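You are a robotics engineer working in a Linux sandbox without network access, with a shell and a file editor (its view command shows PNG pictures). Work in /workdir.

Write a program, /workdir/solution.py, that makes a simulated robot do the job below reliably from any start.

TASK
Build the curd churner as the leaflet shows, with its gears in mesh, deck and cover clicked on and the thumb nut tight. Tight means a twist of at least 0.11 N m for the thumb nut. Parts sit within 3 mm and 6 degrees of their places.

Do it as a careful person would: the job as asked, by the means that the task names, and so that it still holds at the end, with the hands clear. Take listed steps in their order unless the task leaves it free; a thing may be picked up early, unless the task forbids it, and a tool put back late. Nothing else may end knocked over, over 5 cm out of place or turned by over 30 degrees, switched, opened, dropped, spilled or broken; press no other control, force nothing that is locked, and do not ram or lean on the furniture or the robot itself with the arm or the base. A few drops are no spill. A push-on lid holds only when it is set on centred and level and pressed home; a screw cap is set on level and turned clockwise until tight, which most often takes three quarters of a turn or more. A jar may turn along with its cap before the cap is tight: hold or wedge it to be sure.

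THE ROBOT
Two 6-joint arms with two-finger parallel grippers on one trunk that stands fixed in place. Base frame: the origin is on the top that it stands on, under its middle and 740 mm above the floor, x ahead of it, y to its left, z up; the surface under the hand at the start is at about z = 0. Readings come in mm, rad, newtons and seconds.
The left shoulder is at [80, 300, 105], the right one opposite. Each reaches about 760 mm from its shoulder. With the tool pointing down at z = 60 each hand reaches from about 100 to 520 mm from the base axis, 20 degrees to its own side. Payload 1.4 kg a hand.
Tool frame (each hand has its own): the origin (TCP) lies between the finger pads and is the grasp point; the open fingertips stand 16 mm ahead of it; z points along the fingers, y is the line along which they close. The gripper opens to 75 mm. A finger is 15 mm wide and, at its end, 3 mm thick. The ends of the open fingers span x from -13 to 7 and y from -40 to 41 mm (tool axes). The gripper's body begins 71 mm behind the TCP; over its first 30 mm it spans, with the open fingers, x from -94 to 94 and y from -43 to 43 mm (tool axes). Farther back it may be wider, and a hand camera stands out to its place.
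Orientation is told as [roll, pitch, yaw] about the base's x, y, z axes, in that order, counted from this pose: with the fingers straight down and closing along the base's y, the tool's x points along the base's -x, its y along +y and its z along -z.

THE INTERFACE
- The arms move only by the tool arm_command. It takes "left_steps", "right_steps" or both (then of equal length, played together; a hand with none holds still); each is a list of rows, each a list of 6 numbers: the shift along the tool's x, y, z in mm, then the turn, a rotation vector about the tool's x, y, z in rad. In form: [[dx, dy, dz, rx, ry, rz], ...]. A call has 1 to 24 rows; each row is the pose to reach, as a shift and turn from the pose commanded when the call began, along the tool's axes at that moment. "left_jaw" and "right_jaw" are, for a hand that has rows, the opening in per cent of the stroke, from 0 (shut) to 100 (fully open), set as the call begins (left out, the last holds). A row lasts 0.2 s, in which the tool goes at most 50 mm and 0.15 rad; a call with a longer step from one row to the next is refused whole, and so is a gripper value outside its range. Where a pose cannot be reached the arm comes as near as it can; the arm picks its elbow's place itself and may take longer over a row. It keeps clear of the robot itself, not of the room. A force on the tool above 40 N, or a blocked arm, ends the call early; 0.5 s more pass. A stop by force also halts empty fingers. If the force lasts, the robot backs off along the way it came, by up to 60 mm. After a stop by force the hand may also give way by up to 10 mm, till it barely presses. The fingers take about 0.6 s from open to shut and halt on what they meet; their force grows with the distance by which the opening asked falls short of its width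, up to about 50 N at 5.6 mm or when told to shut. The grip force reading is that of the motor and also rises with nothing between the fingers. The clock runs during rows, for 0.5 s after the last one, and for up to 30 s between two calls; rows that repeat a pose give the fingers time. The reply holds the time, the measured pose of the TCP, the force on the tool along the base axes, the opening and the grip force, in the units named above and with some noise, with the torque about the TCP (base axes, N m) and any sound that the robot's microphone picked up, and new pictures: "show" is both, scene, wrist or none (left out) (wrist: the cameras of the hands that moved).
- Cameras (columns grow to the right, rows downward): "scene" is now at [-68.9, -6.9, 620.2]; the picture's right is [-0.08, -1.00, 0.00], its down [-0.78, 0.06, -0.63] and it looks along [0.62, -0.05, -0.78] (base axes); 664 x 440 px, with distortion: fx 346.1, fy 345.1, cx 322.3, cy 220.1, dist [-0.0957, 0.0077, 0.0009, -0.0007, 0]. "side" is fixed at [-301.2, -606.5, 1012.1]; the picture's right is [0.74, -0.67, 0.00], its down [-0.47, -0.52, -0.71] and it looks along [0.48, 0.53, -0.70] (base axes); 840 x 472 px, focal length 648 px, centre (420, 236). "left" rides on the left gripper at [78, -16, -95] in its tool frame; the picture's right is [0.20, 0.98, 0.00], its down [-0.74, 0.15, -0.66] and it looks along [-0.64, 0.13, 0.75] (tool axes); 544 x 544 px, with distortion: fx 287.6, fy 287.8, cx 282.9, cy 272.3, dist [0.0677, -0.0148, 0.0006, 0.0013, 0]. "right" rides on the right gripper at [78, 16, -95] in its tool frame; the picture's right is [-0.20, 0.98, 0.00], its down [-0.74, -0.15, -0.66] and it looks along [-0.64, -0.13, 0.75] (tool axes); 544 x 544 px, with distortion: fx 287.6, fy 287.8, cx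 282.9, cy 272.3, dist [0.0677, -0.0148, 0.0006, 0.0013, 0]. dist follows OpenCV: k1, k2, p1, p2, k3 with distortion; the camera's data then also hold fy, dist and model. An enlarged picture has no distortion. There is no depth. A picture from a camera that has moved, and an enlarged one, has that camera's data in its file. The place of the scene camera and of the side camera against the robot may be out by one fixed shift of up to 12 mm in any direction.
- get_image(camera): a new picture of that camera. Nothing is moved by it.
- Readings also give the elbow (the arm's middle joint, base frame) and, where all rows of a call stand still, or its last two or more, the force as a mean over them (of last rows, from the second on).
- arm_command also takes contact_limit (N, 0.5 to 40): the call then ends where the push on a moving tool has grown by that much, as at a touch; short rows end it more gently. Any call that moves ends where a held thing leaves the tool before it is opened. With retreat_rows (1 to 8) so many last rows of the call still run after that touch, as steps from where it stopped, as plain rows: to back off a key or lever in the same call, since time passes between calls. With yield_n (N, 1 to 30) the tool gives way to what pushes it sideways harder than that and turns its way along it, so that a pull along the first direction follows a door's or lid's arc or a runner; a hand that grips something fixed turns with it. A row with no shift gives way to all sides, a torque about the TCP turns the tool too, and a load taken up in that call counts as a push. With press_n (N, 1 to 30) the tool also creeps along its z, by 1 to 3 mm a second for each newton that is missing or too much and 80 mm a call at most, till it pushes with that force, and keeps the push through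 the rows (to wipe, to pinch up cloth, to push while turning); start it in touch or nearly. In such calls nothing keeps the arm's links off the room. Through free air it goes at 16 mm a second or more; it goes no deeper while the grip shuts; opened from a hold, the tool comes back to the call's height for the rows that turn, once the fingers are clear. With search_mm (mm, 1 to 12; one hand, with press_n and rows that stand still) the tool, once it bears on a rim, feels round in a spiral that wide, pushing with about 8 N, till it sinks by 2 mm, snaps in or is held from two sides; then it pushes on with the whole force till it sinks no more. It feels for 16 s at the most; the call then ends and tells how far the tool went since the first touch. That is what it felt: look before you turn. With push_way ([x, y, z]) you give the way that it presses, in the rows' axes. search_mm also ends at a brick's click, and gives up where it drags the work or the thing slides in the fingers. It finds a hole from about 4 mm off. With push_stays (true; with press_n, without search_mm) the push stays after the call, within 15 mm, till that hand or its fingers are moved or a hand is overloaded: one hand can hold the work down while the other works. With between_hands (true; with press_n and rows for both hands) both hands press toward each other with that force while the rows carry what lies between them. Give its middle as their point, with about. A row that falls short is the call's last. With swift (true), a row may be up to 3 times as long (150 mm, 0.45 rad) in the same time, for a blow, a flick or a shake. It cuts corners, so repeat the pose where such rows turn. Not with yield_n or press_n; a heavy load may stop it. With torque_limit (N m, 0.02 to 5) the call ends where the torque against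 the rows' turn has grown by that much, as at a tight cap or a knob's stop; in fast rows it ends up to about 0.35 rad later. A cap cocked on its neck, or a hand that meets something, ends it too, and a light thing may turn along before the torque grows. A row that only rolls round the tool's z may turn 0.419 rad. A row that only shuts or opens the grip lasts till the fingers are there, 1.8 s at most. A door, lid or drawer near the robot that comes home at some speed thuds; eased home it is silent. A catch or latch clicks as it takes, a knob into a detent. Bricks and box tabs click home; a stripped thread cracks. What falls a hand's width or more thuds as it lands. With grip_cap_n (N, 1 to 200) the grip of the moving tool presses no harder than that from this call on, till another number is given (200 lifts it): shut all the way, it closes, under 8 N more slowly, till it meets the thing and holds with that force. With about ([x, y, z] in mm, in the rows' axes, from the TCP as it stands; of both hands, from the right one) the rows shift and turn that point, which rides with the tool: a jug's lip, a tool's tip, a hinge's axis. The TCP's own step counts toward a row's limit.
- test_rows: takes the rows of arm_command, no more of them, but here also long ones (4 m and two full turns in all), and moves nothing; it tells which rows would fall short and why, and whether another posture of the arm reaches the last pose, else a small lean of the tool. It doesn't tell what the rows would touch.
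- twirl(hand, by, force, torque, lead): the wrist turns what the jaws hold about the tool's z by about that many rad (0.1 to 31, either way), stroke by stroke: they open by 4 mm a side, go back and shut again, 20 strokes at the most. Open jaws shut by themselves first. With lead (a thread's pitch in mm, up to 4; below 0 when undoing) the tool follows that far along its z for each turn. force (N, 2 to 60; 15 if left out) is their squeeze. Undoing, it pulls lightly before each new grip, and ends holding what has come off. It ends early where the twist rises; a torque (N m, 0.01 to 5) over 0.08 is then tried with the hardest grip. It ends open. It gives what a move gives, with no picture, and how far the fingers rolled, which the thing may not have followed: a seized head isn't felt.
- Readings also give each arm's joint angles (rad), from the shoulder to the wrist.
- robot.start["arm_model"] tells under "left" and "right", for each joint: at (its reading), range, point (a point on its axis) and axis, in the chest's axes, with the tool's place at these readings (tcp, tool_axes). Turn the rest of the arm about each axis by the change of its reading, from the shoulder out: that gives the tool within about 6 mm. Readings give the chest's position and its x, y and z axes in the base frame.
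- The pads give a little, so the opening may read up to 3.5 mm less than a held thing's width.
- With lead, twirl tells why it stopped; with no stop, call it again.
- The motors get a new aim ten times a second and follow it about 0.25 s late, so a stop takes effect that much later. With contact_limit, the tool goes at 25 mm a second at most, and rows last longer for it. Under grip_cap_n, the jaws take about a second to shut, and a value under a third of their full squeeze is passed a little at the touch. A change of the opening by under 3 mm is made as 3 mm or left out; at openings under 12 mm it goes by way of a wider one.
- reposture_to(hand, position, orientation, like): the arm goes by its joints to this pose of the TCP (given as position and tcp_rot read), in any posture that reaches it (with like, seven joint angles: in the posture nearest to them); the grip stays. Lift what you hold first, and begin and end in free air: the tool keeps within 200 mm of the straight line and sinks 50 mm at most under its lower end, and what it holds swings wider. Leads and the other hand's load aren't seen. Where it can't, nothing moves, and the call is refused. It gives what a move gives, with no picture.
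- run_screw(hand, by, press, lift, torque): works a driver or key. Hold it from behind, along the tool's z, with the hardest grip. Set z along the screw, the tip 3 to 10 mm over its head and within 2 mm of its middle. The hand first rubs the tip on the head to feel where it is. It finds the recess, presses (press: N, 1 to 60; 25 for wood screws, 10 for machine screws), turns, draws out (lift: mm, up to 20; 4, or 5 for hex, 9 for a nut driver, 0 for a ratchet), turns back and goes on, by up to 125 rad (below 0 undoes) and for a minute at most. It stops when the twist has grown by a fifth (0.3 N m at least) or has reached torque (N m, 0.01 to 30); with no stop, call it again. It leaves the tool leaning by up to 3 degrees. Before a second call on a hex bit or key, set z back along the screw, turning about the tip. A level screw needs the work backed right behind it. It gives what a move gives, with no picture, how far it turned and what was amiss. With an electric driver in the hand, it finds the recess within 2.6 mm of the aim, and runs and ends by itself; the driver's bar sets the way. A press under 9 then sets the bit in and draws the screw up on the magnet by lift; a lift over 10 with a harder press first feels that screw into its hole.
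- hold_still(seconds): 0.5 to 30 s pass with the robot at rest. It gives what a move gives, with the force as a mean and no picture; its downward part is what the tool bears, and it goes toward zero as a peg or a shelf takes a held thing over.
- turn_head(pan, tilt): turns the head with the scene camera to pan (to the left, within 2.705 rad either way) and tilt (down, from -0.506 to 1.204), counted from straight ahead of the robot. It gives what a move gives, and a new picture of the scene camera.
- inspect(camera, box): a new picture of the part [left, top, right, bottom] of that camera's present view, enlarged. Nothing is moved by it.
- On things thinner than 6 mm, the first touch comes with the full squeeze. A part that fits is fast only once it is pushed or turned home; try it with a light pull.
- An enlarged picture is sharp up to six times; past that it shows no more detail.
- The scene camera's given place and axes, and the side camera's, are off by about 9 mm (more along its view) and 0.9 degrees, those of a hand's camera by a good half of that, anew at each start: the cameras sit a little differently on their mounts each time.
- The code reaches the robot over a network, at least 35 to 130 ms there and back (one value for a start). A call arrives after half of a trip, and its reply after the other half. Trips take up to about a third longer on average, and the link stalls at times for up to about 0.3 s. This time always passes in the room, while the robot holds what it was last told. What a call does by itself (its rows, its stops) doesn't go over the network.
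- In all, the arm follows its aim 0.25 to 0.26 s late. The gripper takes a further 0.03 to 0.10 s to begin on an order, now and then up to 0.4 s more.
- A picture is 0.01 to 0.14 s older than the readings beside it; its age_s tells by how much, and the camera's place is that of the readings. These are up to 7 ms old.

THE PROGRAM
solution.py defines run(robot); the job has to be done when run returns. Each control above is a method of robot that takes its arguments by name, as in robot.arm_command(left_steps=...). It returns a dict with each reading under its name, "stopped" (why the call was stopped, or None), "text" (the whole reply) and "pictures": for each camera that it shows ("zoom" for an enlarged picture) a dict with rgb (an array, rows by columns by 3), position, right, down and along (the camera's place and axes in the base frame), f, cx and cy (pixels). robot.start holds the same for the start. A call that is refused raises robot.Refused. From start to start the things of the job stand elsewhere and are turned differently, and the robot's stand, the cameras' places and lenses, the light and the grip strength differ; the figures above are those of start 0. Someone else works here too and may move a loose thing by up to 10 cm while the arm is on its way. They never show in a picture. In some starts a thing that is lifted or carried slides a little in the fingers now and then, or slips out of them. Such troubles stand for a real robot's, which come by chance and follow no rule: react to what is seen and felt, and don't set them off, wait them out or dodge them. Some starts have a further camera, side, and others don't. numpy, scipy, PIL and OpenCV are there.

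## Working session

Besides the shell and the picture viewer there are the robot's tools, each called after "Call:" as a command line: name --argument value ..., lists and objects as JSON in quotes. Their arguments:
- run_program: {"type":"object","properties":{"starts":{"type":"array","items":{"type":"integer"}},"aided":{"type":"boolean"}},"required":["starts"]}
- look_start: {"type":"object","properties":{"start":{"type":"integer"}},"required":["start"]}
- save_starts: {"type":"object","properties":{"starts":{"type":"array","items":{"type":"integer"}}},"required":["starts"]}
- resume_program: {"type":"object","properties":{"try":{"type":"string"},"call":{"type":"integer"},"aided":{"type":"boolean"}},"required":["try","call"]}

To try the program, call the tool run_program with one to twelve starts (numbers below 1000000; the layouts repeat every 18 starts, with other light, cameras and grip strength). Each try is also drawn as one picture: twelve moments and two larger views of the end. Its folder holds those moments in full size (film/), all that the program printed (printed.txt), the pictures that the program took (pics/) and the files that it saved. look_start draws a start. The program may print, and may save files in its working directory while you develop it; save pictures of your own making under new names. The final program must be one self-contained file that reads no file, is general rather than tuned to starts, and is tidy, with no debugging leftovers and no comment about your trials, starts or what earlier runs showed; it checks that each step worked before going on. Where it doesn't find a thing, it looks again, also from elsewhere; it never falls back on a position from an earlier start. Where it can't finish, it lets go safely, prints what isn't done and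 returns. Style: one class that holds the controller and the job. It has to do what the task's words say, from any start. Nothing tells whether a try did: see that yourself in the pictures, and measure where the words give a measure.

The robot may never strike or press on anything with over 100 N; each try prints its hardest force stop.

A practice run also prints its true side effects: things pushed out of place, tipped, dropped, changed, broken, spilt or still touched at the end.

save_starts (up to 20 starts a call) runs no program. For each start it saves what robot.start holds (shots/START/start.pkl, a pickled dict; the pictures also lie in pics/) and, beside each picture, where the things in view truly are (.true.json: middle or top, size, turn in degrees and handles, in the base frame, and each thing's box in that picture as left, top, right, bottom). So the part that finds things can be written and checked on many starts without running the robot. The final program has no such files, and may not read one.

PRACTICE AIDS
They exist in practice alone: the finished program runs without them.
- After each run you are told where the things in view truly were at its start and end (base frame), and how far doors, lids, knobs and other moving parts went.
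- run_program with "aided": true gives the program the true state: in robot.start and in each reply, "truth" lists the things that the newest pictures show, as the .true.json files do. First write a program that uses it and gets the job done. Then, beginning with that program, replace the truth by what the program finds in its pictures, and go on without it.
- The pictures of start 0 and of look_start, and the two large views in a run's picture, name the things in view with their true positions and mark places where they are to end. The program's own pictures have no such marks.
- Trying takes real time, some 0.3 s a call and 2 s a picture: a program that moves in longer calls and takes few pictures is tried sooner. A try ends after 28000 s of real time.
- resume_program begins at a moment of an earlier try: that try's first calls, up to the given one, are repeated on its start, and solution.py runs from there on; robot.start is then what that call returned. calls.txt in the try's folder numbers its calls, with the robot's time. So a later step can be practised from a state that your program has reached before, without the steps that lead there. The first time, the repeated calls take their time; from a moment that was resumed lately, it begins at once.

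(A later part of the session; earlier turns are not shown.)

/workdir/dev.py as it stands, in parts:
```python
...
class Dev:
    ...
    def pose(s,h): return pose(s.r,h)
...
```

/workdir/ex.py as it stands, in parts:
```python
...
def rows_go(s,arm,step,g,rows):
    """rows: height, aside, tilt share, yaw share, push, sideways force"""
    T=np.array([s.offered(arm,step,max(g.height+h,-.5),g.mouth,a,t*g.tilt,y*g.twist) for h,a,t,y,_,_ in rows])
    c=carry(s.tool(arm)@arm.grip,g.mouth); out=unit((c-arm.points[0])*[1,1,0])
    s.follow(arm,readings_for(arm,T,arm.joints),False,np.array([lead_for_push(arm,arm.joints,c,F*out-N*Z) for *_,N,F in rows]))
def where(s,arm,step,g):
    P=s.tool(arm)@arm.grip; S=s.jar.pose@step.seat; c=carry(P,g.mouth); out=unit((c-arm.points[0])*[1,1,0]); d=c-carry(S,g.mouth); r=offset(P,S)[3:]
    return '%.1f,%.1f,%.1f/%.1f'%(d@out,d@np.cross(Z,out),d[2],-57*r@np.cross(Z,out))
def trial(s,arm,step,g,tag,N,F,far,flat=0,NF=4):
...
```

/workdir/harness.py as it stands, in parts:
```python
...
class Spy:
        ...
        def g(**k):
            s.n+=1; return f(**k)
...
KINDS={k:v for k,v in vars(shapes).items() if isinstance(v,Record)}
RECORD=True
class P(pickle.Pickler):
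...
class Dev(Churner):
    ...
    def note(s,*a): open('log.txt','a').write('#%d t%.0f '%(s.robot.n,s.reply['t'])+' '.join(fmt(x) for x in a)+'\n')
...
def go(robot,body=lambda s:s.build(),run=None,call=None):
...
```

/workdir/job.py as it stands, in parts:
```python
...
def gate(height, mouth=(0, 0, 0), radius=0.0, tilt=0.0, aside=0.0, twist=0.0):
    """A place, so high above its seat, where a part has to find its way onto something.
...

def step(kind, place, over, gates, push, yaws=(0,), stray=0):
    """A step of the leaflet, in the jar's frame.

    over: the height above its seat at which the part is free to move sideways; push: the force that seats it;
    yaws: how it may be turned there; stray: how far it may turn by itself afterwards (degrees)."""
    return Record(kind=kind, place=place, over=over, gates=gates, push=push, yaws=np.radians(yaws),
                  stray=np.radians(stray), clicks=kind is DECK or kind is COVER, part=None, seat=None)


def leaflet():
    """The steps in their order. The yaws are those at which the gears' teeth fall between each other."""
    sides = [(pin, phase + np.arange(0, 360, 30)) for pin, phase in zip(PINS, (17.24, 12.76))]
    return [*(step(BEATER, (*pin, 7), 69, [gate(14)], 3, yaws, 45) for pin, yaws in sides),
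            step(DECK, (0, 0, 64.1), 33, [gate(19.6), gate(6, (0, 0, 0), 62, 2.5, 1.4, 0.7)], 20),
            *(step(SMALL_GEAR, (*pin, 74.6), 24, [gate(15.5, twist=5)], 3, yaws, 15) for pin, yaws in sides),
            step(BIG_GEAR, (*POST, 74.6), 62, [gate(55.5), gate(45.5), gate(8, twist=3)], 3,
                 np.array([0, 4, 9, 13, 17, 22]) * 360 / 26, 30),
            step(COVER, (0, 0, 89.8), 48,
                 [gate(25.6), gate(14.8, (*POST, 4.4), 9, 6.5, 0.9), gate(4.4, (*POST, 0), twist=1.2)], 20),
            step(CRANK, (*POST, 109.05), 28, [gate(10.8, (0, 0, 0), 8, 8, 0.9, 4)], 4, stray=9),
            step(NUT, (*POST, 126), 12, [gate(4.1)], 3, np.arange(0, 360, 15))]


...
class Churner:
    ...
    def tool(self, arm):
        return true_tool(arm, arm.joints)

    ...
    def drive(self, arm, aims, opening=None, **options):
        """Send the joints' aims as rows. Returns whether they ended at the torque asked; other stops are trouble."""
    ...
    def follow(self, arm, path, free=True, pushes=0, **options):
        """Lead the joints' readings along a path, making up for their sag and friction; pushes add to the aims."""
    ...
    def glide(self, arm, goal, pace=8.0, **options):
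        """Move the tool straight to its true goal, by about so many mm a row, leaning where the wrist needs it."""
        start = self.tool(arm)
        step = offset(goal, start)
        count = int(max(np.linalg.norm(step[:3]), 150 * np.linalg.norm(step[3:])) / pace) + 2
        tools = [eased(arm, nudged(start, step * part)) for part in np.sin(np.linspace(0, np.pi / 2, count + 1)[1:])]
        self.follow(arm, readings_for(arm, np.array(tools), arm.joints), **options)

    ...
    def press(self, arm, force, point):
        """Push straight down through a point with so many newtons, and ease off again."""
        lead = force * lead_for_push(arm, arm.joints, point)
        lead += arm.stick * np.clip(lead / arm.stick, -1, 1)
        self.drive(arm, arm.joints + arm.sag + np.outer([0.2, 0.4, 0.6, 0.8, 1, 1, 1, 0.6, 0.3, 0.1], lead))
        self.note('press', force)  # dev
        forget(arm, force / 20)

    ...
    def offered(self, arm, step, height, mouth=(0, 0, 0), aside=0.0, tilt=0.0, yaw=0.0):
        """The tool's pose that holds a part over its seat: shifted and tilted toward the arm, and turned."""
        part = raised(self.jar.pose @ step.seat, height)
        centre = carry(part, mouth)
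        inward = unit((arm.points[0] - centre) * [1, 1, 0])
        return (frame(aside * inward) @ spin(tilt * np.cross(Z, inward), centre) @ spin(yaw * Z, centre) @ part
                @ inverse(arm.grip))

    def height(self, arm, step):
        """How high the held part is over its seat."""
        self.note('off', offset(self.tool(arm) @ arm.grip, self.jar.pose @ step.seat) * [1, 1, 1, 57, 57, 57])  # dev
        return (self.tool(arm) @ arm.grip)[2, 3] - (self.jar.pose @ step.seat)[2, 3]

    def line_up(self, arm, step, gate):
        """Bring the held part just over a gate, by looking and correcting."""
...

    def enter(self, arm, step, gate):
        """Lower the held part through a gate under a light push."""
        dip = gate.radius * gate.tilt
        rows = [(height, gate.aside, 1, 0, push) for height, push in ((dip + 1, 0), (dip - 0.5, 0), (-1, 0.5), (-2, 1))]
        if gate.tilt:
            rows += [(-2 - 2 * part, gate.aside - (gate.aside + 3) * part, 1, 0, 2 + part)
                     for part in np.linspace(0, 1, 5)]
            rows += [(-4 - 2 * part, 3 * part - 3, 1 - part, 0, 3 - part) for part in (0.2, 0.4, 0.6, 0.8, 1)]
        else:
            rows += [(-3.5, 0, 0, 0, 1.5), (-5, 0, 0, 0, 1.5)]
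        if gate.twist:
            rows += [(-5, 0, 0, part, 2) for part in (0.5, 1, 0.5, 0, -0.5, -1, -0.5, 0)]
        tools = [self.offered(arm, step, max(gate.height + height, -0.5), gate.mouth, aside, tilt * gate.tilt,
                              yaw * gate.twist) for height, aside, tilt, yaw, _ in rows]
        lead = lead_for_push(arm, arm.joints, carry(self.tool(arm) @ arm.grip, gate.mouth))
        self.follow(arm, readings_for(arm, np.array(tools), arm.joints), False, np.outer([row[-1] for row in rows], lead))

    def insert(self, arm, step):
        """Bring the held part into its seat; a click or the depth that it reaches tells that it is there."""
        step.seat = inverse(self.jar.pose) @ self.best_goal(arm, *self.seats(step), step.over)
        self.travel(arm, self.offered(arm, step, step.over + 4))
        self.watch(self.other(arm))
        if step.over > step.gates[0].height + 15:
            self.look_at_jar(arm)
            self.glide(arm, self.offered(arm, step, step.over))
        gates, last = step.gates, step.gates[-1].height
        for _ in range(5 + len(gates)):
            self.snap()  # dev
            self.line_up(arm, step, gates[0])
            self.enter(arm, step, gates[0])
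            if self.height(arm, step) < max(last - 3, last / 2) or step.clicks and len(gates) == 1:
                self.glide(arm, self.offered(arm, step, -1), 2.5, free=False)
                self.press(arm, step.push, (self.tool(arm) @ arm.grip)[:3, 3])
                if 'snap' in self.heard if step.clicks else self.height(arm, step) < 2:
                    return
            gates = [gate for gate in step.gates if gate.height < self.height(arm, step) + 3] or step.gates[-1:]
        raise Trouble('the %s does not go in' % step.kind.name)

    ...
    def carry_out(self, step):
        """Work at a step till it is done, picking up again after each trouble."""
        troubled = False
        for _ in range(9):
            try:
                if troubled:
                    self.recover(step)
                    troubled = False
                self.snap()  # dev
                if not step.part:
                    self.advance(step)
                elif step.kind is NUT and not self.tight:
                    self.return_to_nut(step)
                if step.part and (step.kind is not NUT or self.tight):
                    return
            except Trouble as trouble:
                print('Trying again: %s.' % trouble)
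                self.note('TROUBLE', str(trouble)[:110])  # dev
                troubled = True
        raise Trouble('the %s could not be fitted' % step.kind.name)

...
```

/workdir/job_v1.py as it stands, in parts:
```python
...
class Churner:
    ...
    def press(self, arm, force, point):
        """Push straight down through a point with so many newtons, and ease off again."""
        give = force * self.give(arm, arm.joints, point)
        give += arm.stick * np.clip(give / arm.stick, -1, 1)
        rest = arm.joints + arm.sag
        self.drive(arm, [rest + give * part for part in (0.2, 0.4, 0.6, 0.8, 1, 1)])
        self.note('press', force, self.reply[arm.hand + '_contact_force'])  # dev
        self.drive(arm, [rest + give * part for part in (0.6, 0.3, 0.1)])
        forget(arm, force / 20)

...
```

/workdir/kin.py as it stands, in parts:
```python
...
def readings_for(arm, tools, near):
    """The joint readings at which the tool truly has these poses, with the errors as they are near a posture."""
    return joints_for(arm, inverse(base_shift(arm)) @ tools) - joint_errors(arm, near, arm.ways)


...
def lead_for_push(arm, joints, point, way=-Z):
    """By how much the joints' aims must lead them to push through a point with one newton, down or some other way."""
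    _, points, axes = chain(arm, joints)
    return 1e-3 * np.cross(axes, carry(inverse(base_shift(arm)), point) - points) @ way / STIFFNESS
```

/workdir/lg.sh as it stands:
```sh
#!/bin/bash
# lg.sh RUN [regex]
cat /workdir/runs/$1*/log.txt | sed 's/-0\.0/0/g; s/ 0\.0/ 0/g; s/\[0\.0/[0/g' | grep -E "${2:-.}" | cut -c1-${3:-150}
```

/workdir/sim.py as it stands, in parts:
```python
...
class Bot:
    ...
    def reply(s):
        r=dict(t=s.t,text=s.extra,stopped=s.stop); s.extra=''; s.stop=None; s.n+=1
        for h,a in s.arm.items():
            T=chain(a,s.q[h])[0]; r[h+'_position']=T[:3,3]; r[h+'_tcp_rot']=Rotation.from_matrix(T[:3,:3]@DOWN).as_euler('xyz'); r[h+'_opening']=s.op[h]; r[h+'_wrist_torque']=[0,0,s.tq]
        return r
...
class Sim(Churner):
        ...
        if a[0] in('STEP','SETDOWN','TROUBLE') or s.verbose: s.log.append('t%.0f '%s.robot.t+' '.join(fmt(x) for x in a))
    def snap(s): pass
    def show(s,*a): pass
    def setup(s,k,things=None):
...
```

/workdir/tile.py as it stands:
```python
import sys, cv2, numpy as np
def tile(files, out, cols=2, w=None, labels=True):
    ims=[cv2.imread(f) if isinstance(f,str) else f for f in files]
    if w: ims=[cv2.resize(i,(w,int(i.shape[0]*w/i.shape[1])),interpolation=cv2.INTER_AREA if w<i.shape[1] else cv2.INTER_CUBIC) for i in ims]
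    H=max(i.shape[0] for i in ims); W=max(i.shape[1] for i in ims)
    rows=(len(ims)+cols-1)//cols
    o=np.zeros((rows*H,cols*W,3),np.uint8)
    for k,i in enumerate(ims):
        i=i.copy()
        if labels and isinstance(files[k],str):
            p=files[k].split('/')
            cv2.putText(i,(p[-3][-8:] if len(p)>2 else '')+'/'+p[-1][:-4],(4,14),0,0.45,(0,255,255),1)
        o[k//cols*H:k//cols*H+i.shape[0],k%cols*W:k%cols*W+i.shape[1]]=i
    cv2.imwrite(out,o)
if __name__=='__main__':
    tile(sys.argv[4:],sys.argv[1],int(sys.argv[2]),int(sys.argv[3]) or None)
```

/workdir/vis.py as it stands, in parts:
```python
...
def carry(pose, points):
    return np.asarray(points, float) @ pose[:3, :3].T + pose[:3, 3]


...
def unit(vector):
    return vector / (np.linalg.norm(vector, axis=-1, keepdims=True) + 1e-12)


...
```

```bash
cd /workdir; ./lg.sh 033 ' X |snap|SNAP|Trace|Error' | cut -d' ' -f4- | sort -s -k1,1
```

```text
A ok  j0.0 -2.2,-0.3,11.5/2.4 -2.5,-1.2,5.4/2.6 1.5,-0.8,1.7/2.1 0.4,0,1.1/0.2
A BAD j0.2 -1.7,-0.1,11.2/2.2 -3.8,-0.5,5.6/2.6 1.6,-0.9,5.2/2.5 -0.1,1.0,4.2/0.3
A ok  j0.1 -2.2,0.1,11.6/2.4 -3.5,0.3,5.7/2.5 1.3,-0.2,1.7/2.1 0.4,0.4,1.1/0.2
A ok  j0.1 -2.6,0.1,11.0/2.3 -3.9,0.3,5.1/2.2 1.4,0.3,1.6/1.8 0.4,-0.5,1.1/0.1
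A ok  j0.1 -3.0,0.6,10.4/2.3 -1.7,0.9,5.3/2.7 1.3,-0.8,1.6/2.0 0.5,0.8,0.9/0.4
B ok  j0.2 -1.9,0,12.3/3.3 -1.6,0.2,5.8/3.9 2.0,-0.5,2.6/3.1 0.7,0.8,1.0/0.1
B ok  j0.2 -1.8,-0.1,13.5/3.6 -1.6,-0.3,5.6/3.8 2.7,-0.3,2.3/3.1 1.1,0.7,0.7/0.2
B BAD j0.1 -2.0,0.1,11.3/3.3 -4.2,-0.6,5.5/3.4 1.4,0.5,4.9/3.5 -1.2,0.1,4.0/0.2
B BAD j0.2 -2.6,0.2,11.7/3.4 -3.6,-0.5,5.5/3.6 1.8,-0.5,4.9/3.3 -0.8,0.6,3.7/0.1
B BAD j0.2 -2.5,0.3,12.1/3.1 -1.5,0.9,5.4/3.9 2.0,-0.5,5.1/3.1 -0.8,0.0,3.9/0.1
C ok  j0.5 -2.4,-0.5,11.3/3.4 -1.9,-0.8,6.3/3.7 1.2,-0.8,2.2/2.9 0.1,-0.2,1.0/0.0
C ok  j0.7 -1.6,0.2,12.1/3.3 -2.2,-0.3,5.7/4.0 1.3,-0.1,1.8/3.1 0.5,0.8,1.3/0.5
C BAD j0.2 -2.2,0,11.1/3.6 -2.0,-0.8,5.5/3.7 0.9,0.2,4.8/3.2 -0.4,0.5,3.8/0.0
C BAD j0.2 -2.4,0.3,11.5/3.1 -2.2,0.2,5.9/3.7 1.1,0.5,4.7/3.0 -1.1,-0.3,4.2/0.3
C BAD j0.2 -2.4,0.1,11.6/3.0 -1.8,0.4,6.2/3.9 1.1,-0.4,4.7/3.0 0.2,0.2,4.2/0.5
D ok  j0.0 -2.3,0,12.2/3.1 -2.0,-0.2,5.6/3.6 1.4,-0.3,2.8/3.1 -0.3,1.1,1.0/0.1
D BAD j0.2 -2.0,0.3,12.5/2.9 -0.9,0.2,5.7/3.9 1.2,0.2,5.3/3.5 -0.7,0.2,4.2/0.1
D BAD j0.1 -2.2,0.2,11.1/3.3 -3.5,0.7,5.8/3.8 1.1,0.1,5.3/3.2 -0.8,0.5,4.2/0.2
D BAD j0.1 -1.0,-0.3,12.6/3.6 -2.0,0.4,5.6/3.9 1.0,-0.7,5.0/3.4 -0.4,-0.3,3.6/0.2
D BAD j0.2 -2.2,-0.3,13.4/3.4 -3.9,1.2,5.8/3.5 1.4,0,5.4/3.4 -0.6,1.0,3.9/0.3
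```

```bash
cd /workdir && python - <<'EOF'
s=open('ex.py').read()
s=s.replace("'%.1f,%.1f,%.1f/%.1f'%(d@out,d@np.cross(Z,out),d[2],-57*r@np.cross(Z,out))","'%.1f,%.1f,%.1f/%.1f,%.1f'%(d@out,d@np.cross(Z,out),d[2],-57*r@np.cross(Z,out),57*r[2])")
s+='''
def trial2(s,arm,step,g,tag,N,F,far,keep):
    j=s.jar.pose; s.line_up(arm,step,g); moved=np.linalg.norm((s.jar.pose-j)[:2,3]); o=[where(s,arm,step,g)]; dip=g.radius*g.tilt; a=g.aside
    H=lambda:(s.tool(arm)@arm.grip)[2,3]-(s.jar.pose@step.seat)[2,3]
    rows_go(s,arm,step,g,[(dip+1,a,1,0,0,0),(dip-.5,a,1,0,0,0),(-1,a,1,0,.5,0),(-2,a,1,0,1,0)]+[(-2-p,a-(a+far)*p,1,0,N,F*p) for p in(.2,.4,.6,.8,1,1)]); o.append(where(s,arm,step,g))
    if H()>g.height-3:
        rows_go(s,arm,step,g,[(-3,-far,keep,y,N,F) for y in(.33,.67,1,.67,.33,0,-.33,-.67,-1,-.67,-.33,0)]); o.append(where(s,arm,step,g))
    rows_go(s,arm,step,g,[(-3-2*p,-far*(1-p/2),keep*(1-p),0,N+(4-N)*p,F*(1-p/2)) for p in(.2,.4,.6,.8,1)]+[(-5,0,0,0,2,0)]); o.append(where(s,arm,step,g))
    ok=H()<g.height-3
    s.note('X',tag,'ok ' if ok else 'BAD','j%.1f'%moved,*o); return ok
'''
open('ex.py','w').write(s)
EOF
cat > solution.py <<'EOF'
import sys; sys.path.insert(0,'/workdir')
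import harness; harness.RECORD=False
from ex import *
def exp(s):
    step=s.steps[2]; arm=s.arms[0]; s.show=lambda *a:None
    for k in range(7):
        for tag,tilt,aside,tw,N,F,far,keep in (('A',2.5,1.8,1.5,2,1.5,3,1),('B',2.5,1.8,2.5,2.5,2,3,.7),('C',1.8,1.8,2,2,1.5,3,1)):
            trial2(s,arm,step,gate(6,(0,0,0),62,tilt,aside,tw),tag,N,F,far,keep)
def run(robot): go(robot,exp,'032_start43',182)
EOF
```

```text
(no output)
```

Call:
resume_program --try "032_start43" --call 182

```text
start 43: the program ran to its end; ended at 550 s after 194 calls; force stops 0; side effects: ch deck is still touched; picture: runs/034_start43/film.png
truly, at the start (base frame, mm): churner beater middle [154.0, 70.0, 12.0], turned -93.0 degrees; small gear middle [195.0, -157.0, 9.0], turned 101.0 degrees; churner beater middle [303.0, 313.0, 51.0], turned -120.0 degrees; small gear middle [242.0, -328.0, 18.0], turned 106.0 degrees; big gear middle [185.0, -73.0, 23.0], turned -42.0 degrees; churner crank middle [192.0, 222.0, 15.0], turned 54.0 degrees; gear deck middle [425.0, 160.0, 43.0], turned -90.0 degrees; gear cover middle [408.0, -174.0, 18.0], turned 29.0 degrees; thumb nut middle [459.0, -304.0, 17.0], turned -56.0 degrees; churner jar middle [345.0, -10.0, 44.0], turned -90.0 degrees; blue stock tumbler middle [585.0, 525.0, 45.0], turned 90.0 degrees; churner work board middle [375.0, -10.0, 12.0], turned -90.0 degrees; yellow stock tumbler middle [685.0, 455.0, 45.0], turned 90.0 degrees; purple stock tumbler middle [680.0, -475.0, 45.0], turned 90.0 degrees; green stock tumbler middle [670.0, 540.0, 45.0], turned 90.0 degrees; churner leaflet middle [646.0, 4.0, 133.0], turned -92.0 degrees
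truly, at the end (base frame, mm): churner beater middle [332.0, 7.0, 58.0], turned -84.0 degrees; small gear middle [195.0, -157.0, 9.0], turned 101.0 degrees; churner beater middle [368.0, 6.0, 58.0], turned 168.0 degrees; small gear middle [242.0, -328.0, 18.0], turned 106.0 degrees; big gear middle [185.0, -73.0, 23.0], turned -42.0 degrees; churner crank middle [192.0, 222.0, 15.0], turned 54.0 degrees; gear deck middle [349.0, -14.0, 108.0], turned -93.0 degrees; gear cover middle [408.0, -174.0, 18.0], turned 29.0 degrees; thumb nut middle [459.0, -304.0, 17.0], turned -56.0 degrees; churner jar middle [349.0, -14.0, 44.0], turned -92.0 degrees; churner work board middle [375.0, -10.0, 12.0], turned -90.0 degrees; churner leaflet middle [646.0, 4.0, 133.0], turned -92.0 degrees; purple stock tumbler middle [680.0, -475.0, 45.0], turned 90.0 degrees
calls 376 real 400
```

```bash
cd /workdir; ./lg.sh 034 ' X |snap|SNAP|Trace|Error' | cut -d' ' -f4- | sort -s -k1,1
```

```text
A ok  j0.1 -1.7,-0.1,11.7/2.5,0.2 1.1,-1.2,1.8/2.1,0 -0.5,-0.2,1.0/0.0,-0.1
A ok  j0.2 -1.8,-0.2,11.3/2.2,-0.1 1.2,-0.2,2.0/1.8,-0.1 -0.3,-1.3,1.4/0.2,-0.2
A ok  j0.2 -2.1,0.1,11.4/2.4,-0.1 1.2,-0.4,1.6/2.0,0.2 0.1,0.6,1.2/0.1,0.0
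A BAD j0.2 -1.0,-0.3,11.3/2.2,-0.2 1.1,-0.1,4.8/2.5,0.2 1.2,0.3,4.8/2.5,-0.3 -0.5,-0.3,4.2/0.3,-0.1
A ok  j0.1 -2.2,0,11.6/2.4,0.0 1.2,-0.3,1.7/2.1,0.0 0.5,-0.4,1.1/-0.1,-0.1
A ok  j0.3 -2.1,-0.3,10.5/2.2,-0.2 0.8,0.6,1.9/2.0,0.3 0.1,-0.5,1.0/0,-0.1
A ok  j0.2 -1.3,-0.1,10.7/2.6,0.1 0.7,-0.3,1.7/2.0,-0.1 0.2,-0.7,0.9/0.0,-0.1
B ok  j0.0 -1.8,0.3,12.0/2.4,-0.1 1.1,0,1.8/2.2,0 0.4,-0.3,1.3/0.0,-0.2
B ok  j0.1 -1.3,-0.6,11.8/2.5,0.1 1.7,-0.1,1.7/2.2,0.1 0.5,0.2,1.1/0.1,0.1
B ok  j0.1 -2.2,-0.2,10.8/2.3,-0.4 1.3,0.2,2.0/2.0,0.2 0.5,-0.1,1.3/0.1,-0.1
B ok  j0.3 -2.0,-0.2,12.4/2.3,-0.1 1.4,-1.0,1.8/2.0,0.0 0.8,-0.4,1.2/0.2,0
B ok  j0.1 -1.7,0.0,10.8/2.1,-0.1 1.2,-1.4,4.6/2.2,0.1 3.1,0.5,2.1/1.6,0.1 2.3,0.1,1.3/0.4,-0.4
B BAD j0.0 -2.2,-0.1,10.2/2.4,0.2 1.2,-0.2,4.7/2.3,-0.2 1.7,1.1,4.6/1.7,-0.2 -0.1,-0.4,4.3/0.4,-0.3
B BAD j0.3 -1.4,-0.8,11.6/2.3,-0.2 1.2,-0.1,4.5/2.3,0.0 1.8,-0.2,4.3/1.4,-0.3 0.4,0.1,4.0/0.3,-0.1
C ok  j0.2 -1.5,-0.1,10.8/1.7,-0.2 1.1,0.3,1.6/1.2,0.2 0.3,-0.3,1.3/0,-0.2
C ok  j0.1 -1.5,-0.1,11.0/1.5,-0.2 1.1,-0.6,1.1/1.2,0.2 0.4,-1.0,1.0/0.3,-0.1
C ok  j0.3 -0.9,-0.7,11.1/2.0,-0.2 1.1,-0.3,1.5/1.4,0 0.4,0.7,0.8/0.1,-0.1
C ok  j0.3 -2.2,-0.5,11.4/1.9,-0.1 1.0,-0.1,1.7/1.1,-0.3 0.2,-0.1,1.4/0.3,-0.1
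C ok  j2.1 -1.7,0,11.3/2.0,0.0 0.6,0.4,0.9/1.1,0.2 -0.2,0.1,0.8/-0.2,-0.1
C ok  j0.4 -1.9,-0.4,11.4/1.7,-0.2 1.1,-0.7,1.5/1.1,0.1 0.5,-0.4,1.3/0,-0.2
C ok  j0.3 -1.2,0.0,10.6/2.0,0.0 1.0,0.0,1.4/1.2,-0.1 0.3,0.1,0.9/-0.1,-0.2
```

```bash
cd /workdir && python - <<'EOF'
s=open('job.py').read()
old=s[s.index("    def enter(self, arm, step, gate):"):s.index("    def insert(self, arm, step):")]
new='''    def feel(self, arm, step, gate, rows):
        """Lead the held part at a gate. A row is its height over the gate, its shift toward the arm, the shares of
        the gate's tilt and twist, and the forces downward and away from the arm."""
        tools = [self.offered(arm, step, max(gate.height + height, -0.5), gate.mouth, aside, tilt * gate.tilt,
                              twist * gate.twist) for height, aside, tilt, twist, _, _ in rows]
        mouth = carry(self.tool(arm) @ arm.grip, gate.mouth)
        outward = unit((mouth - arm.points[0]) * [1, 1, 0])
        pushes = [lead_for_push(arm, arm.joints, mouth, away * outward - down * Z) for *_, down, away in rows]
        self.follow(arm, readings_for(arm, np.array(tools), arm.joints), False, np.array(pushes))

    def enter(self, arm, step, gate):
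        """Lower the held part through a gate under a light push."""
        dip, parts = gate.radius * gate.tilt, np.linspace(0.2, 1, 5)
        rows = [(height, gate.aside, 1, 0, down, 0) for height, down in ((dip + 1, 0), (dip - 0.5, 0), (-1, 0.5), (-2, 1))]
        if gate.tilt:
            rows += [(-2 - part, gate.aside - (gate.aside + 3) * part, 1, 0, 2, 1.5 * part) for part in (*parts, 1)]
            rows += [(-3 - 2 * part, 1.5 * part - 3, 1 - part, 0, 2 + 2 * part, 1.5 - 0.75 * part) for part in parts]
        else:
            rows.append((-3.5, 0, 0, 0, 1.5, 0))
        self.feel(arm, step, gate, rows + [(-5, 0, 0, 0, 2, 0)])
        if gate.twist and self.height(arm, step) > gate.height - 2.5:
            self.feel(arm, step, gate, [(-5, 0, 0, part, 2, 0) for part in (0.5, 1, 0.5, 0, -0.5, -1, -0.5, 0)])

    def push_home(self, arm, step):
        """Press the held part into its seat; one that clicks, ever harder till it does. Returns whether it is home."""
        self.glide(arm, self.offered(arm, step, -1), 2.5, free=False)
        for force in (23, 28, 33) if step.clicks else (3,):
            self.press(arm, force, (self.tool(arm) @ arm.grip)[:3, 3])
            if step.clicks and 'snap' in self.heard:
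                return True
            if self.height(arm, step) > 2 + step.clicks:
                return False
        return not step.clicks

'''
s=s.replace(old,new)
old=s[s.index("            if self.height(arm, step) < max(last - 3"):s.index("            gates = [gate for gate in step.gates if")]
new='''            through = self.height(arm, step) < max(last - 3, last / 2) or step.clicks and len(gates) == 1
            if through and self.push_home(arm, step):
                return
'''
s=s.replace(old,new)
s=s.replace("""        self.drive(arm, arm.joints + arm.sag + np.outer([0.2, 0.4, 0.6, 0.8, 1, 1, 1, 0.6, 0.3, 0.1], lead))
        self.note('press', force)  # dev
""","""        rest = arm.joints + arm.sag
        self.drive(arm, rest + np.outer([0.2, 0.4, 0.6, 0.8, 1, 1], lead))
        self.note('press', force, self.reply[arm.hand + '_contact_force'])  # dev
        self.drive(arm, rest + np.outer([0.6, 0.3, 0.1], lead))
""")
s=s.replace("def step(kind, place, over, gates, push, yaws=(0,), stray=0):","def step(kind, place, over, gates, yaws=(0,), stray=0):")
s=s.replace("""is free to move sideways; push: the force that seats it;
    yaws: how it may be turned there; stray:""","""is free to move sideways; yaws: how it may be turned there;
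    stray:""")
s=s.replace("gates=gates, push=push, yaws","gates=gates, yaws")
s=s.replace("[gate(14)], 3, yaws, 45)","[gate(14)], yaws, 45)").replace("gate(6, (0, 0, 0), 62, 2.5, 1.4, 0.7)], 20)","gate(5.5, (0, 0, 0), 62, 1.8, 1.8)])")
s=s.replace("twist=5)], 3, yaws, 15)","twist=5)], yaws, 15)").replace("gate(8, twist=3)], 3,","gate(8, twist=3)],").replace("twist=1.2)], 20)","twist=1.2)])").replace("0.9, 4)], 4, stray=9)","0.9, 4)], stray=9)").replace("[gate(4.1)], 3, np","[gate(4.1)], np")
s=s.replace("""                self.note('TROUBLE', str(trouble)[:110])  # dev
""","""                self.note('TROUBLE', str(trouble)[:110])  # dev
                self.quota(step)  # dev
""")
open('job.py','w').write(s)
s=open('harness.py').read()
s=s.replace("    k=0\n","""    k=0
    def quota(s,step):
        step.n=getattr(step,'n',0)+1
        if step.n>=QUOTA: raise RuntimeError('quota')
""").replace("RECORD=True","RECORD=False; QUOTA=3")
open('harness.py','w').write(s)
s=open('sim.py').read()
s=s.replace("    def snap(s): pass","    def snap(s): pass\n    def quota(s,step): pass")
open('sim.py','w').write(s)
EOF
sed -n 20,42p job.py; python sim.py 0 | cut -c1-200
cat > solution.py <<'EOF'
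import sys; sys.path.insert(0,'/workdir')
from harness import *
def run(robot): go(robot)
EOF
```

```text
    over: the height above its seat at which the part is free to move sideways; yaws: how it may be turned there;
    stray: how far it may turn by itself afterwards (degrees)."""
    return Record(kind=kind, place=place, over=over, gates=gates, yaws=np.radians(yaws),
                  stray=np.radians(stray), clicks=kind is DECK or kind is COVER, part=None, seat=None)


def leaflet():
    """The steps in their order. The yaws are those at which the gears' teeth fall between each other."""
    sides = [(pin, phase + np.arange(0, 360, 30)) for pin, phase in zip(PINS, (17.24, 12.76))]
    return [*(step(BEATER, (*pin, 7), 69, [gate(14)], yaws, 45) for pin, yaws in sides),
            step(DECK, (0, 0, 64.1), 33, [gate(19.6), gate(5.5, (0, 0, 0), 62, 1.8, 1.8)]),
            *(step(SMALL_GEAR, (*pin, 74.6), 24, [gate(15.5, twist=5)], yaws, 15) for pin, yaws in sides),
            step(BIG_GEAR, (*POST, 74.6), 62, [gate(55.5), gate(45.5), gate(8, twist=3)],
                 np.array([0, 4, 9, 13, 17, 22]) * 360 / 26, 30),
            step(COVER, (0, 0, 89.8), 48,
                 [gate(25.6), gate(14.8, (*POST, 4.4), 9, 6.5, 0.9), gate(4.4, (*POST, 0), twist=1.2)]),
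            step(CRANK, (*POST, 109.05), 28, [gate(10.8, (0, 0, 0), 8, 8, 0.9, 4)], stray=9),
            step(NUT, (*POST, 126), 12, [gate(4.1)], np.arange(0, 360, 15))]


class Trouble(Exception):
    """Something did not go as planned."""
The churner is built and its thumb nut is tight.
0 t813 calls 268 cpu 2/8 beater L 2.8 8.2 15 | beater L 2.3 8.2 10 | deck L 3.5 7.9 15 | small gear L 3.6 15 15 | small gear L 4.4 15 15 | big gear R 4.0 18 20 | cover R 5.1 29 20 | crank L 5.8 24 15 
```

Call:
run_program --starts '[36,38,45,48]'

```text
start 36: the program ran to its end; ended at 1085 s after 692 calls; force stops 0; side effects: none; picture: runs/035_start36/film.png
truly, at the start (base frame, mm): churner beater middle [257.0, 190.0, 51.0], turned 103.0 degrees; small gear middle [216.0, -131.0, 14.0], turned -146.0 degrees; churner beater middle [276.0, 260.0, 51.0], turned 71.0 degrees; small gear middle [210.0, -4.0, 9.0], turned -151.0 degrees; big gear middle [308.0, -275.0, 32.0], turned -134.0 degrees; churner crank middle [295.0, 344.0, 24.0], turned 93.0 degrees; gear deck middle [464.0, 263.0, 43.0], turned 75.0 degrees; gear cover middle [378.0, -132.0, 18.0], turned -174.0 degrees; thumb nut middle [423.0, -295.0, 17.0], turned -177.0 degrees; churner jar middle [345.0, 40.0, 44.0], turned -90.0 degrees; churner work board middle [375.0, 40.0, 12.0], turned -90.0 degrees; purple stock tumbler middle [680.0, -425.0, 45.0], turned 90.0 degrees; blue stock tumbler middle [585.0, 575.0, 45.0], turned 90.0 degrees; churner leaflet middle [652.0, -38.0, 133.0], turned -90.0 degrees; red stock tumbler middle [675.0, -510.0, 45.0], turned 90.0 degrees; yellow stock tumbler middle [685.0, 505.0, 45.0], turned 90.0 degrees
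truly, at the end (base frame, mm): churner beater middle [324.0, 54.0, 58.0], turned 43.0 degrees; small gear middle [324.0, 54.0, 92.0], turned -52.0 degrees; churner beater middle [360.0, 55.0, 58.0], turned 45.0 degrees; small gear middle [360.0, 55.0, 92.0], turned -136.0 degrees; big gear middle [343.0, 21.0, 106.0], turned -84.0 degrees; churner crank middle [346.0, -4.0, 131.0], turned -84.0 degrees; gear deck middle [343.0, 35.0, 107.0], turned -89.0 degrees; gear cover middle [343.0, 35.0, 108.0], turned -89.0 degrees; thumb nut middle [343.0, 21.0, 137.0], turned -107.0 degrees
Trying again: the small gear does not go in.
Trying again: the thumb nut is not where it was.
The churner is built and its thumb nut is tight.
calls 692 real 1603

start 38: the program ran to its end; ended at 276 s after 146 calls; force stops 0; side effects: ch beater0 is still touched; picture: runs/035_start38/film.png
truly, at the start (base frame, mm): churner beater middle [148.0, 363.0, 12.0], turned 119.0 degrees; small gear middle [236.0, -207.0, 18.0], turned 30.0 degrees; churner beater middle [232.0, 435.0, 51.0], turned 140.0 degrees; small gear middle [299.0, -261.0, 18.0], turned -144.0 degrees; big gear middle [208.0, -58.0, 28.0], turned 45.0 degrees; churner crank middle [233.0, 142.0, 24.0], turned 45.0 degrees; gear deck middle [458.0, 258.0, 43.0], turned -111.0 degrees; gear cover middle [475.0, -2.0, 18.0], turned -104.0 degrees; thumb nut middle [362.0, -170.0, 17.0], turned 178.0 degrees; churner jar middle [345.0, 90.0, 44.0], turned -90.0 degrees; churner work board middle [375.0, 90.0, 12.0], turned -90.0 degrees; purple stock tumbler middle [680.0, -375.0, 45.0], turned 90.0 degrees; churner leaflet middle [648.0, 90.0, 133.0], turned -90.0 degrees; red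 stock tumbler middle [675.0, -460.0, 45.0], turned 90.0 degrees; blue stock tumbler middle [585.0, 625.0, 45.0], turned 90.0 degrees; yellow stock tumbler middle [685.0, 555.0, 45.0], turned 90.0 degrees
truly, at the end (base frame, mm): churner beater middle [147.0, 365.0, 12.0], turned 118.0 degrees; small gear middle [236.0, -207.0, 18.0], turned 30.0 degrees; churner beater middle [363.0, 110.0, 58.0], turned 17.0 degrees; small gear middle [299.0, -261.0, 18.0], turned -144.0 degrees; big gear middle [208.0, -58.0, 28.0], turned 45.0 degrees; churner crank middle [233.0, 142.0, 24.0], turned 45.0 degrees; gear deck middle [458.0, 258.0, 43.0], turned -111.0 degrees; gear cover middle [475.0, -2.0, 18.0], turned -104.0 degrees; thumb nut middle [362.0, -170.0, 17.0], turned 178.0 degrees; churner jar middle [345.0, 90.0, 44.0], turned -90.0 degrees; churner work board middle [375.0, 90.0, 12.0], turned -90.0 degrees
Trying again: the fingers have missed the beater.
Trying again: the fingers have missed the beater.
Trying again: the fingers have missed the beater.
arness.py", line 40, in quota
    if step.n>=QUOTA: raise RuntimeError('quota')
                      ^^^^^^^^^^^^^^^^^^^^^^^^^^^
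RuntimeError: quota

calls 146 real 270

start 45: the program ran to its end; ended at 947 s after 587 calls; force stops 0; side effects: none; picture: runs/035_start45/film.png
truly, at the start (base frame, mm): churner beater middle [256.0, 30.0, 51.0], turned -143.0 degrees; small gear middle [250.0, 223.0, 18.0], turned 24.0 degrees; churner beater middle [257.0, 421.0, 51.0], turned 118.0 degrees; small gear middle [205.0, -135.0, 9.0], turned -95.0 degrees; big gear middle [229.0, -243.0, 32.0], turned -56.0 degrees; churner crank middle [189.0, 155.0, 15.0], turned 20.0 degrees; gear deck middle [413.0, 277.0, 43.0], turned -54.0 degrees; gear cover middle [454.0, -126.0, 18.0], turned -140.0 degrees; thumb nut middle [413.0, -305.0, 13.0], turned 25.0 degrees; churner jar middle [345.0, 90.0, 44.0], turned -90.0 degrees; churner work board middle [375.0, 90.0, 12.0], turned -90.0 degrees; purple stock tumbler middle [680.0, -375.0, 45.0], turned 90.0 degrees; churner leaflet middle [652.0, 115.0, 133.0], turned -90.0 degrees; red stock tumbler middle [675.0, -460.0, 45.0], turned 90.0 degrees; blue stock tumbler middle [585.0, 625.0, 45.0], turned 90.0 degrees; yellow stock tumbler middle [685.0, 555.0, 45.0], turned 90.0 degrees
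truly, at the end (base frame, mm): churner beater middle [365.0, 106.0, 58.0], turned -163.0 degrees; small gear middle [364.0, 106.0, 92.0], turned 20.0 degrees; churner beater middle [329.0, 107.0, 58.0], turned 12.0 degrees; small gear middle [329.0, 107.0, 92.0], turned -76.0 degrees; big gear middle [346.0, 72.0, 106.0], turned 31.0 degrees; churner crank middle [346.0, 47.0, 131.0], turned -91.0 degrees; gear deck middle [346.0, 87.0, 107.0], turned -91.0 degrees; gear cover middle [346.0, 87.0, 108.0], turned -91.0 degrees; thumb nut middle [346.0, 73.0, 137.0], turned -157.0 degrees
The churner is built and its thumb nut is tight.
calls 587 real 1367

start 48: the program ran to its end; ended at 276 s after 106 calls; force stops 0; side effects: none; picture: runs/035_start48/film.png
truly, at the start (base frame, mm): churner beater middle [229.0, 139.0, 51.0], turned 148.0 degrees; small gear middle [242.0, -222.0, 18.0], turned 171.0 degrees; churner beater middle [263.0, -87.0, 51.0], turned -165.0 degrees; small gear middle [228.0, -154.0, 18.0], turned -167.0 degrees; big gear middle [306.0, -308.0, 32.0], turned -132.0 degrees; churner crank middle [299.0, 453.0, 11.0], turned -11.0 degrees; gear deck middle [480.0, 40.0, 43.0], turned -83.0 degrees; gear cover middle [446.0, -181.0, 18.0], turned 110.0 degrees; thumb nut middle [396.0, -316.0, 17.0], turned 103.0 degrees; churner jar middle [345.0, 40.0, 44.0], turned -90.0 degrees; churner work board middle [375.0, 40.0, 12.0], turned -90.0 degrees; purple stock tumbler middle [680.0, -425.0, 45.0], turned 90.0 degrees; blue stock tumbler middle [585.0, 575.0, 45.0], turned 90.0 degrees; churner leaflet middle [648.0, 40.0, 133.0], turned -90.0 degrees; red stock tumbler middle [675.0, -510.0, 45.0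], turned 90.0 degrees; yellow stock tumbler middle [685.0, 505.0, 45.0], turned 90.0 degrees
truly, at the end (base frame, mm): churner beater middle [229.0, 139.0, 51.0], turned 148.0 degrees; small gear middle [242.0, -222.0, 18.0], turned 171.0 degrees; churner beater middle [263.0, -87.0, 51.0], turned -165.0 degrees; small gear middle [228.0, -154.0, 18.0], turned -167.0 degrees; big gear middle [306.0, -308.0, 32.0], turned -132.0 degrees; churner crank middle [299.0, 453.0, 11.0], turned -11.0 degrees; gear deck middle [480.0, 40.0, 43.0], turned -83.0 degrees; gear cover middle [446.0, -181.0, 18.0], turned 110.0 degrees; thumb nut middle [396.0, -316.0, 17.0], turned 103.0 degrees
Giving up: the deck is not found. Not done: beater, beater, deck, small gear, small gear, big gear, cover, crank, thumb nut, tightening the nut.
calls 106 real 221
```

```bash
cd /workdir; ls -l --time-style=+%T runs/035*/o001* runs/035*/log.txt | cut -c24-
```

```text
t 19247 14:59:40 runs/035_start36/log.txt
t 45534 14:33:11 runs/035_start36/o001_fingers.jpg
t  4980 14:37:36 runs/035_start38/log.txt
t 61046 14:33:08 runs/035_start38/o001_fingers.jpg
t 14806 14:55:41 runs/035_start45/log.txt
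t 61968 14:33:11 runs/035_start45/o001_fingers.jpg
t  2552 14:36:34 runs/035_start48/log.txt
t 49955 14:33:04 runs/035_start48/o001_fingers.jpg
```

```bash
cd /workdir; ./lg.sh 035_start48 'found|board|world' | cut -c1-110 | cut -d' ' -f1,3-; ./lg.sh 035_start38 '^#' | awk '/#8[0-9] /,0' | grep -v "found\|survey" | cut -c1-140 | cut -d' ' -f1,3- | head -12; python tile.py v/a.png 1 0 runs/035_start48/o003_survey.jpg $(ls runs/035_start38/*look.jpg | sed -n 7p)
```

```text
#19 board 0.67
#19 found deck 0.41 [441.7 12.9 42.0] 02
#19 found jar 0.40 [308.1 12.6 44.1] 03
#19 found big gear 0.59 [275.6 -331.2 31.6] 01
#19 found crank 0.59 [255.2 398.4 22.8] 86.58
#19 found cover 0.45 [462.3 11.9 18.0] 01
#19 found thumb nut 0.62 [401.5 -190.1 22.1] 91.27
#19 found small gear 0.76 [199.0 -178.6 17.5] 01
#19 found small gear 0.75 [213.2 -245.9 17.5] 00
#19 found beater 0.63 [199.2 109.2 51.0] 02
#19 found beater 0.58 [484.6 103.6 22.0] 88.88
#23 o004 world world 62/1018 [-16.6 5.9 0.1 -1.1 2.8 -1.5]
#25 o005 world world 49/246 [-9.2 -9.1 -2.1 -0.4 -0.3 -2.7]
#27 o006 world world 54/883 [-0.3 -0.8 -3.6 0.2 0.3 0.5]
#29 o007 world world 61/993 [0.1 0.8 1.2 -0.2 0.5 -0.3]
#31 o008 world world 45/392 [-1.4 0.5 0 -0.1 0.1 -0.4]
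#33 o009 world world 47/1081 [-2.6 -4.5 2.2 -1.4 -0.3 -0.8]
#41 o010 world world 62/462 [-12.7 -32.2 0.4 -3.0 4.6 -1.3]
#43 o011 world world 59/841 [-1.7 0.6 1.2 0.4 -0.2 -0.2]
#45 o012 world world 51/216 [0 -1.4 -0.3 -0.7 -0.2 0.3]
#47 o013 world world 52/317 [-0.5 -0.5 1.3 -0.4 -0.4 0.1]
#49 o014 world world 64/682 [-1.2 -1.6 0.6 1.1 -0.5 -0.3]
#58 found deck 00
#58 found jar 0.47 [323.9 32.5 44.2] 0.10
#58 found cover 0.44 [433.8 -196.3 18.0] 02
#66 found deck 00
#66 found jar 0.20 [327.4 14.6 44.1] 03
#66 found cover 0.31 [311.0 12.6 18.0] 02
#74 found deck 00
#74 found jar 00
#74 found cover 00
#82 found deck 00
#82 found jar 0.15 [349.1 -307.1 44.1] 03
#82 found cover 0.17 [368.1 -321.9 18.0] 00
#91 found deck 00
#91 found jar 0.29 [410.2 -168.1 44.1] 00
#91 found cover 0.43 [407.1 -165.7 18.0] 01
#101 found deck 00
#101 found jar 00
#101 found cover 00
#82 o018 seat beater 71/462 59/351 68/249 [0 0 0.3 -0.2 -0.1 0.2 64.8 64.6 64.5 27.5]
#82 SNAP
#82 STEP beater left False 52.55 8.20 120.00
#85 o019 look beater 79/410 73/40 [0.4 0.2 -0.9 0.1 -0.2 0 -0.1 0.3 -0.2 1.0]
#89 o020 look beater 74/478 [0.1 0.1 -0.2 0 0 0 -0.3 0 0.2 0.2]
#91 gripped 21.60 8.20
#91 TROUBLE the fingers have missed the beater
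#107 SNAP
#107 STEP beater left False 52.79 8.20 126.00
#111 o022 look beater 82/440 [0 0 -0.4 0 -0.1 0 -0.6 1.1 -0.6 1.4]
#115 o023 look beater 73/430 [0 0.1 0.1 0 0 0 0.1 -0.4 0.1 0]
#120 gripped 21.60 8.20
```

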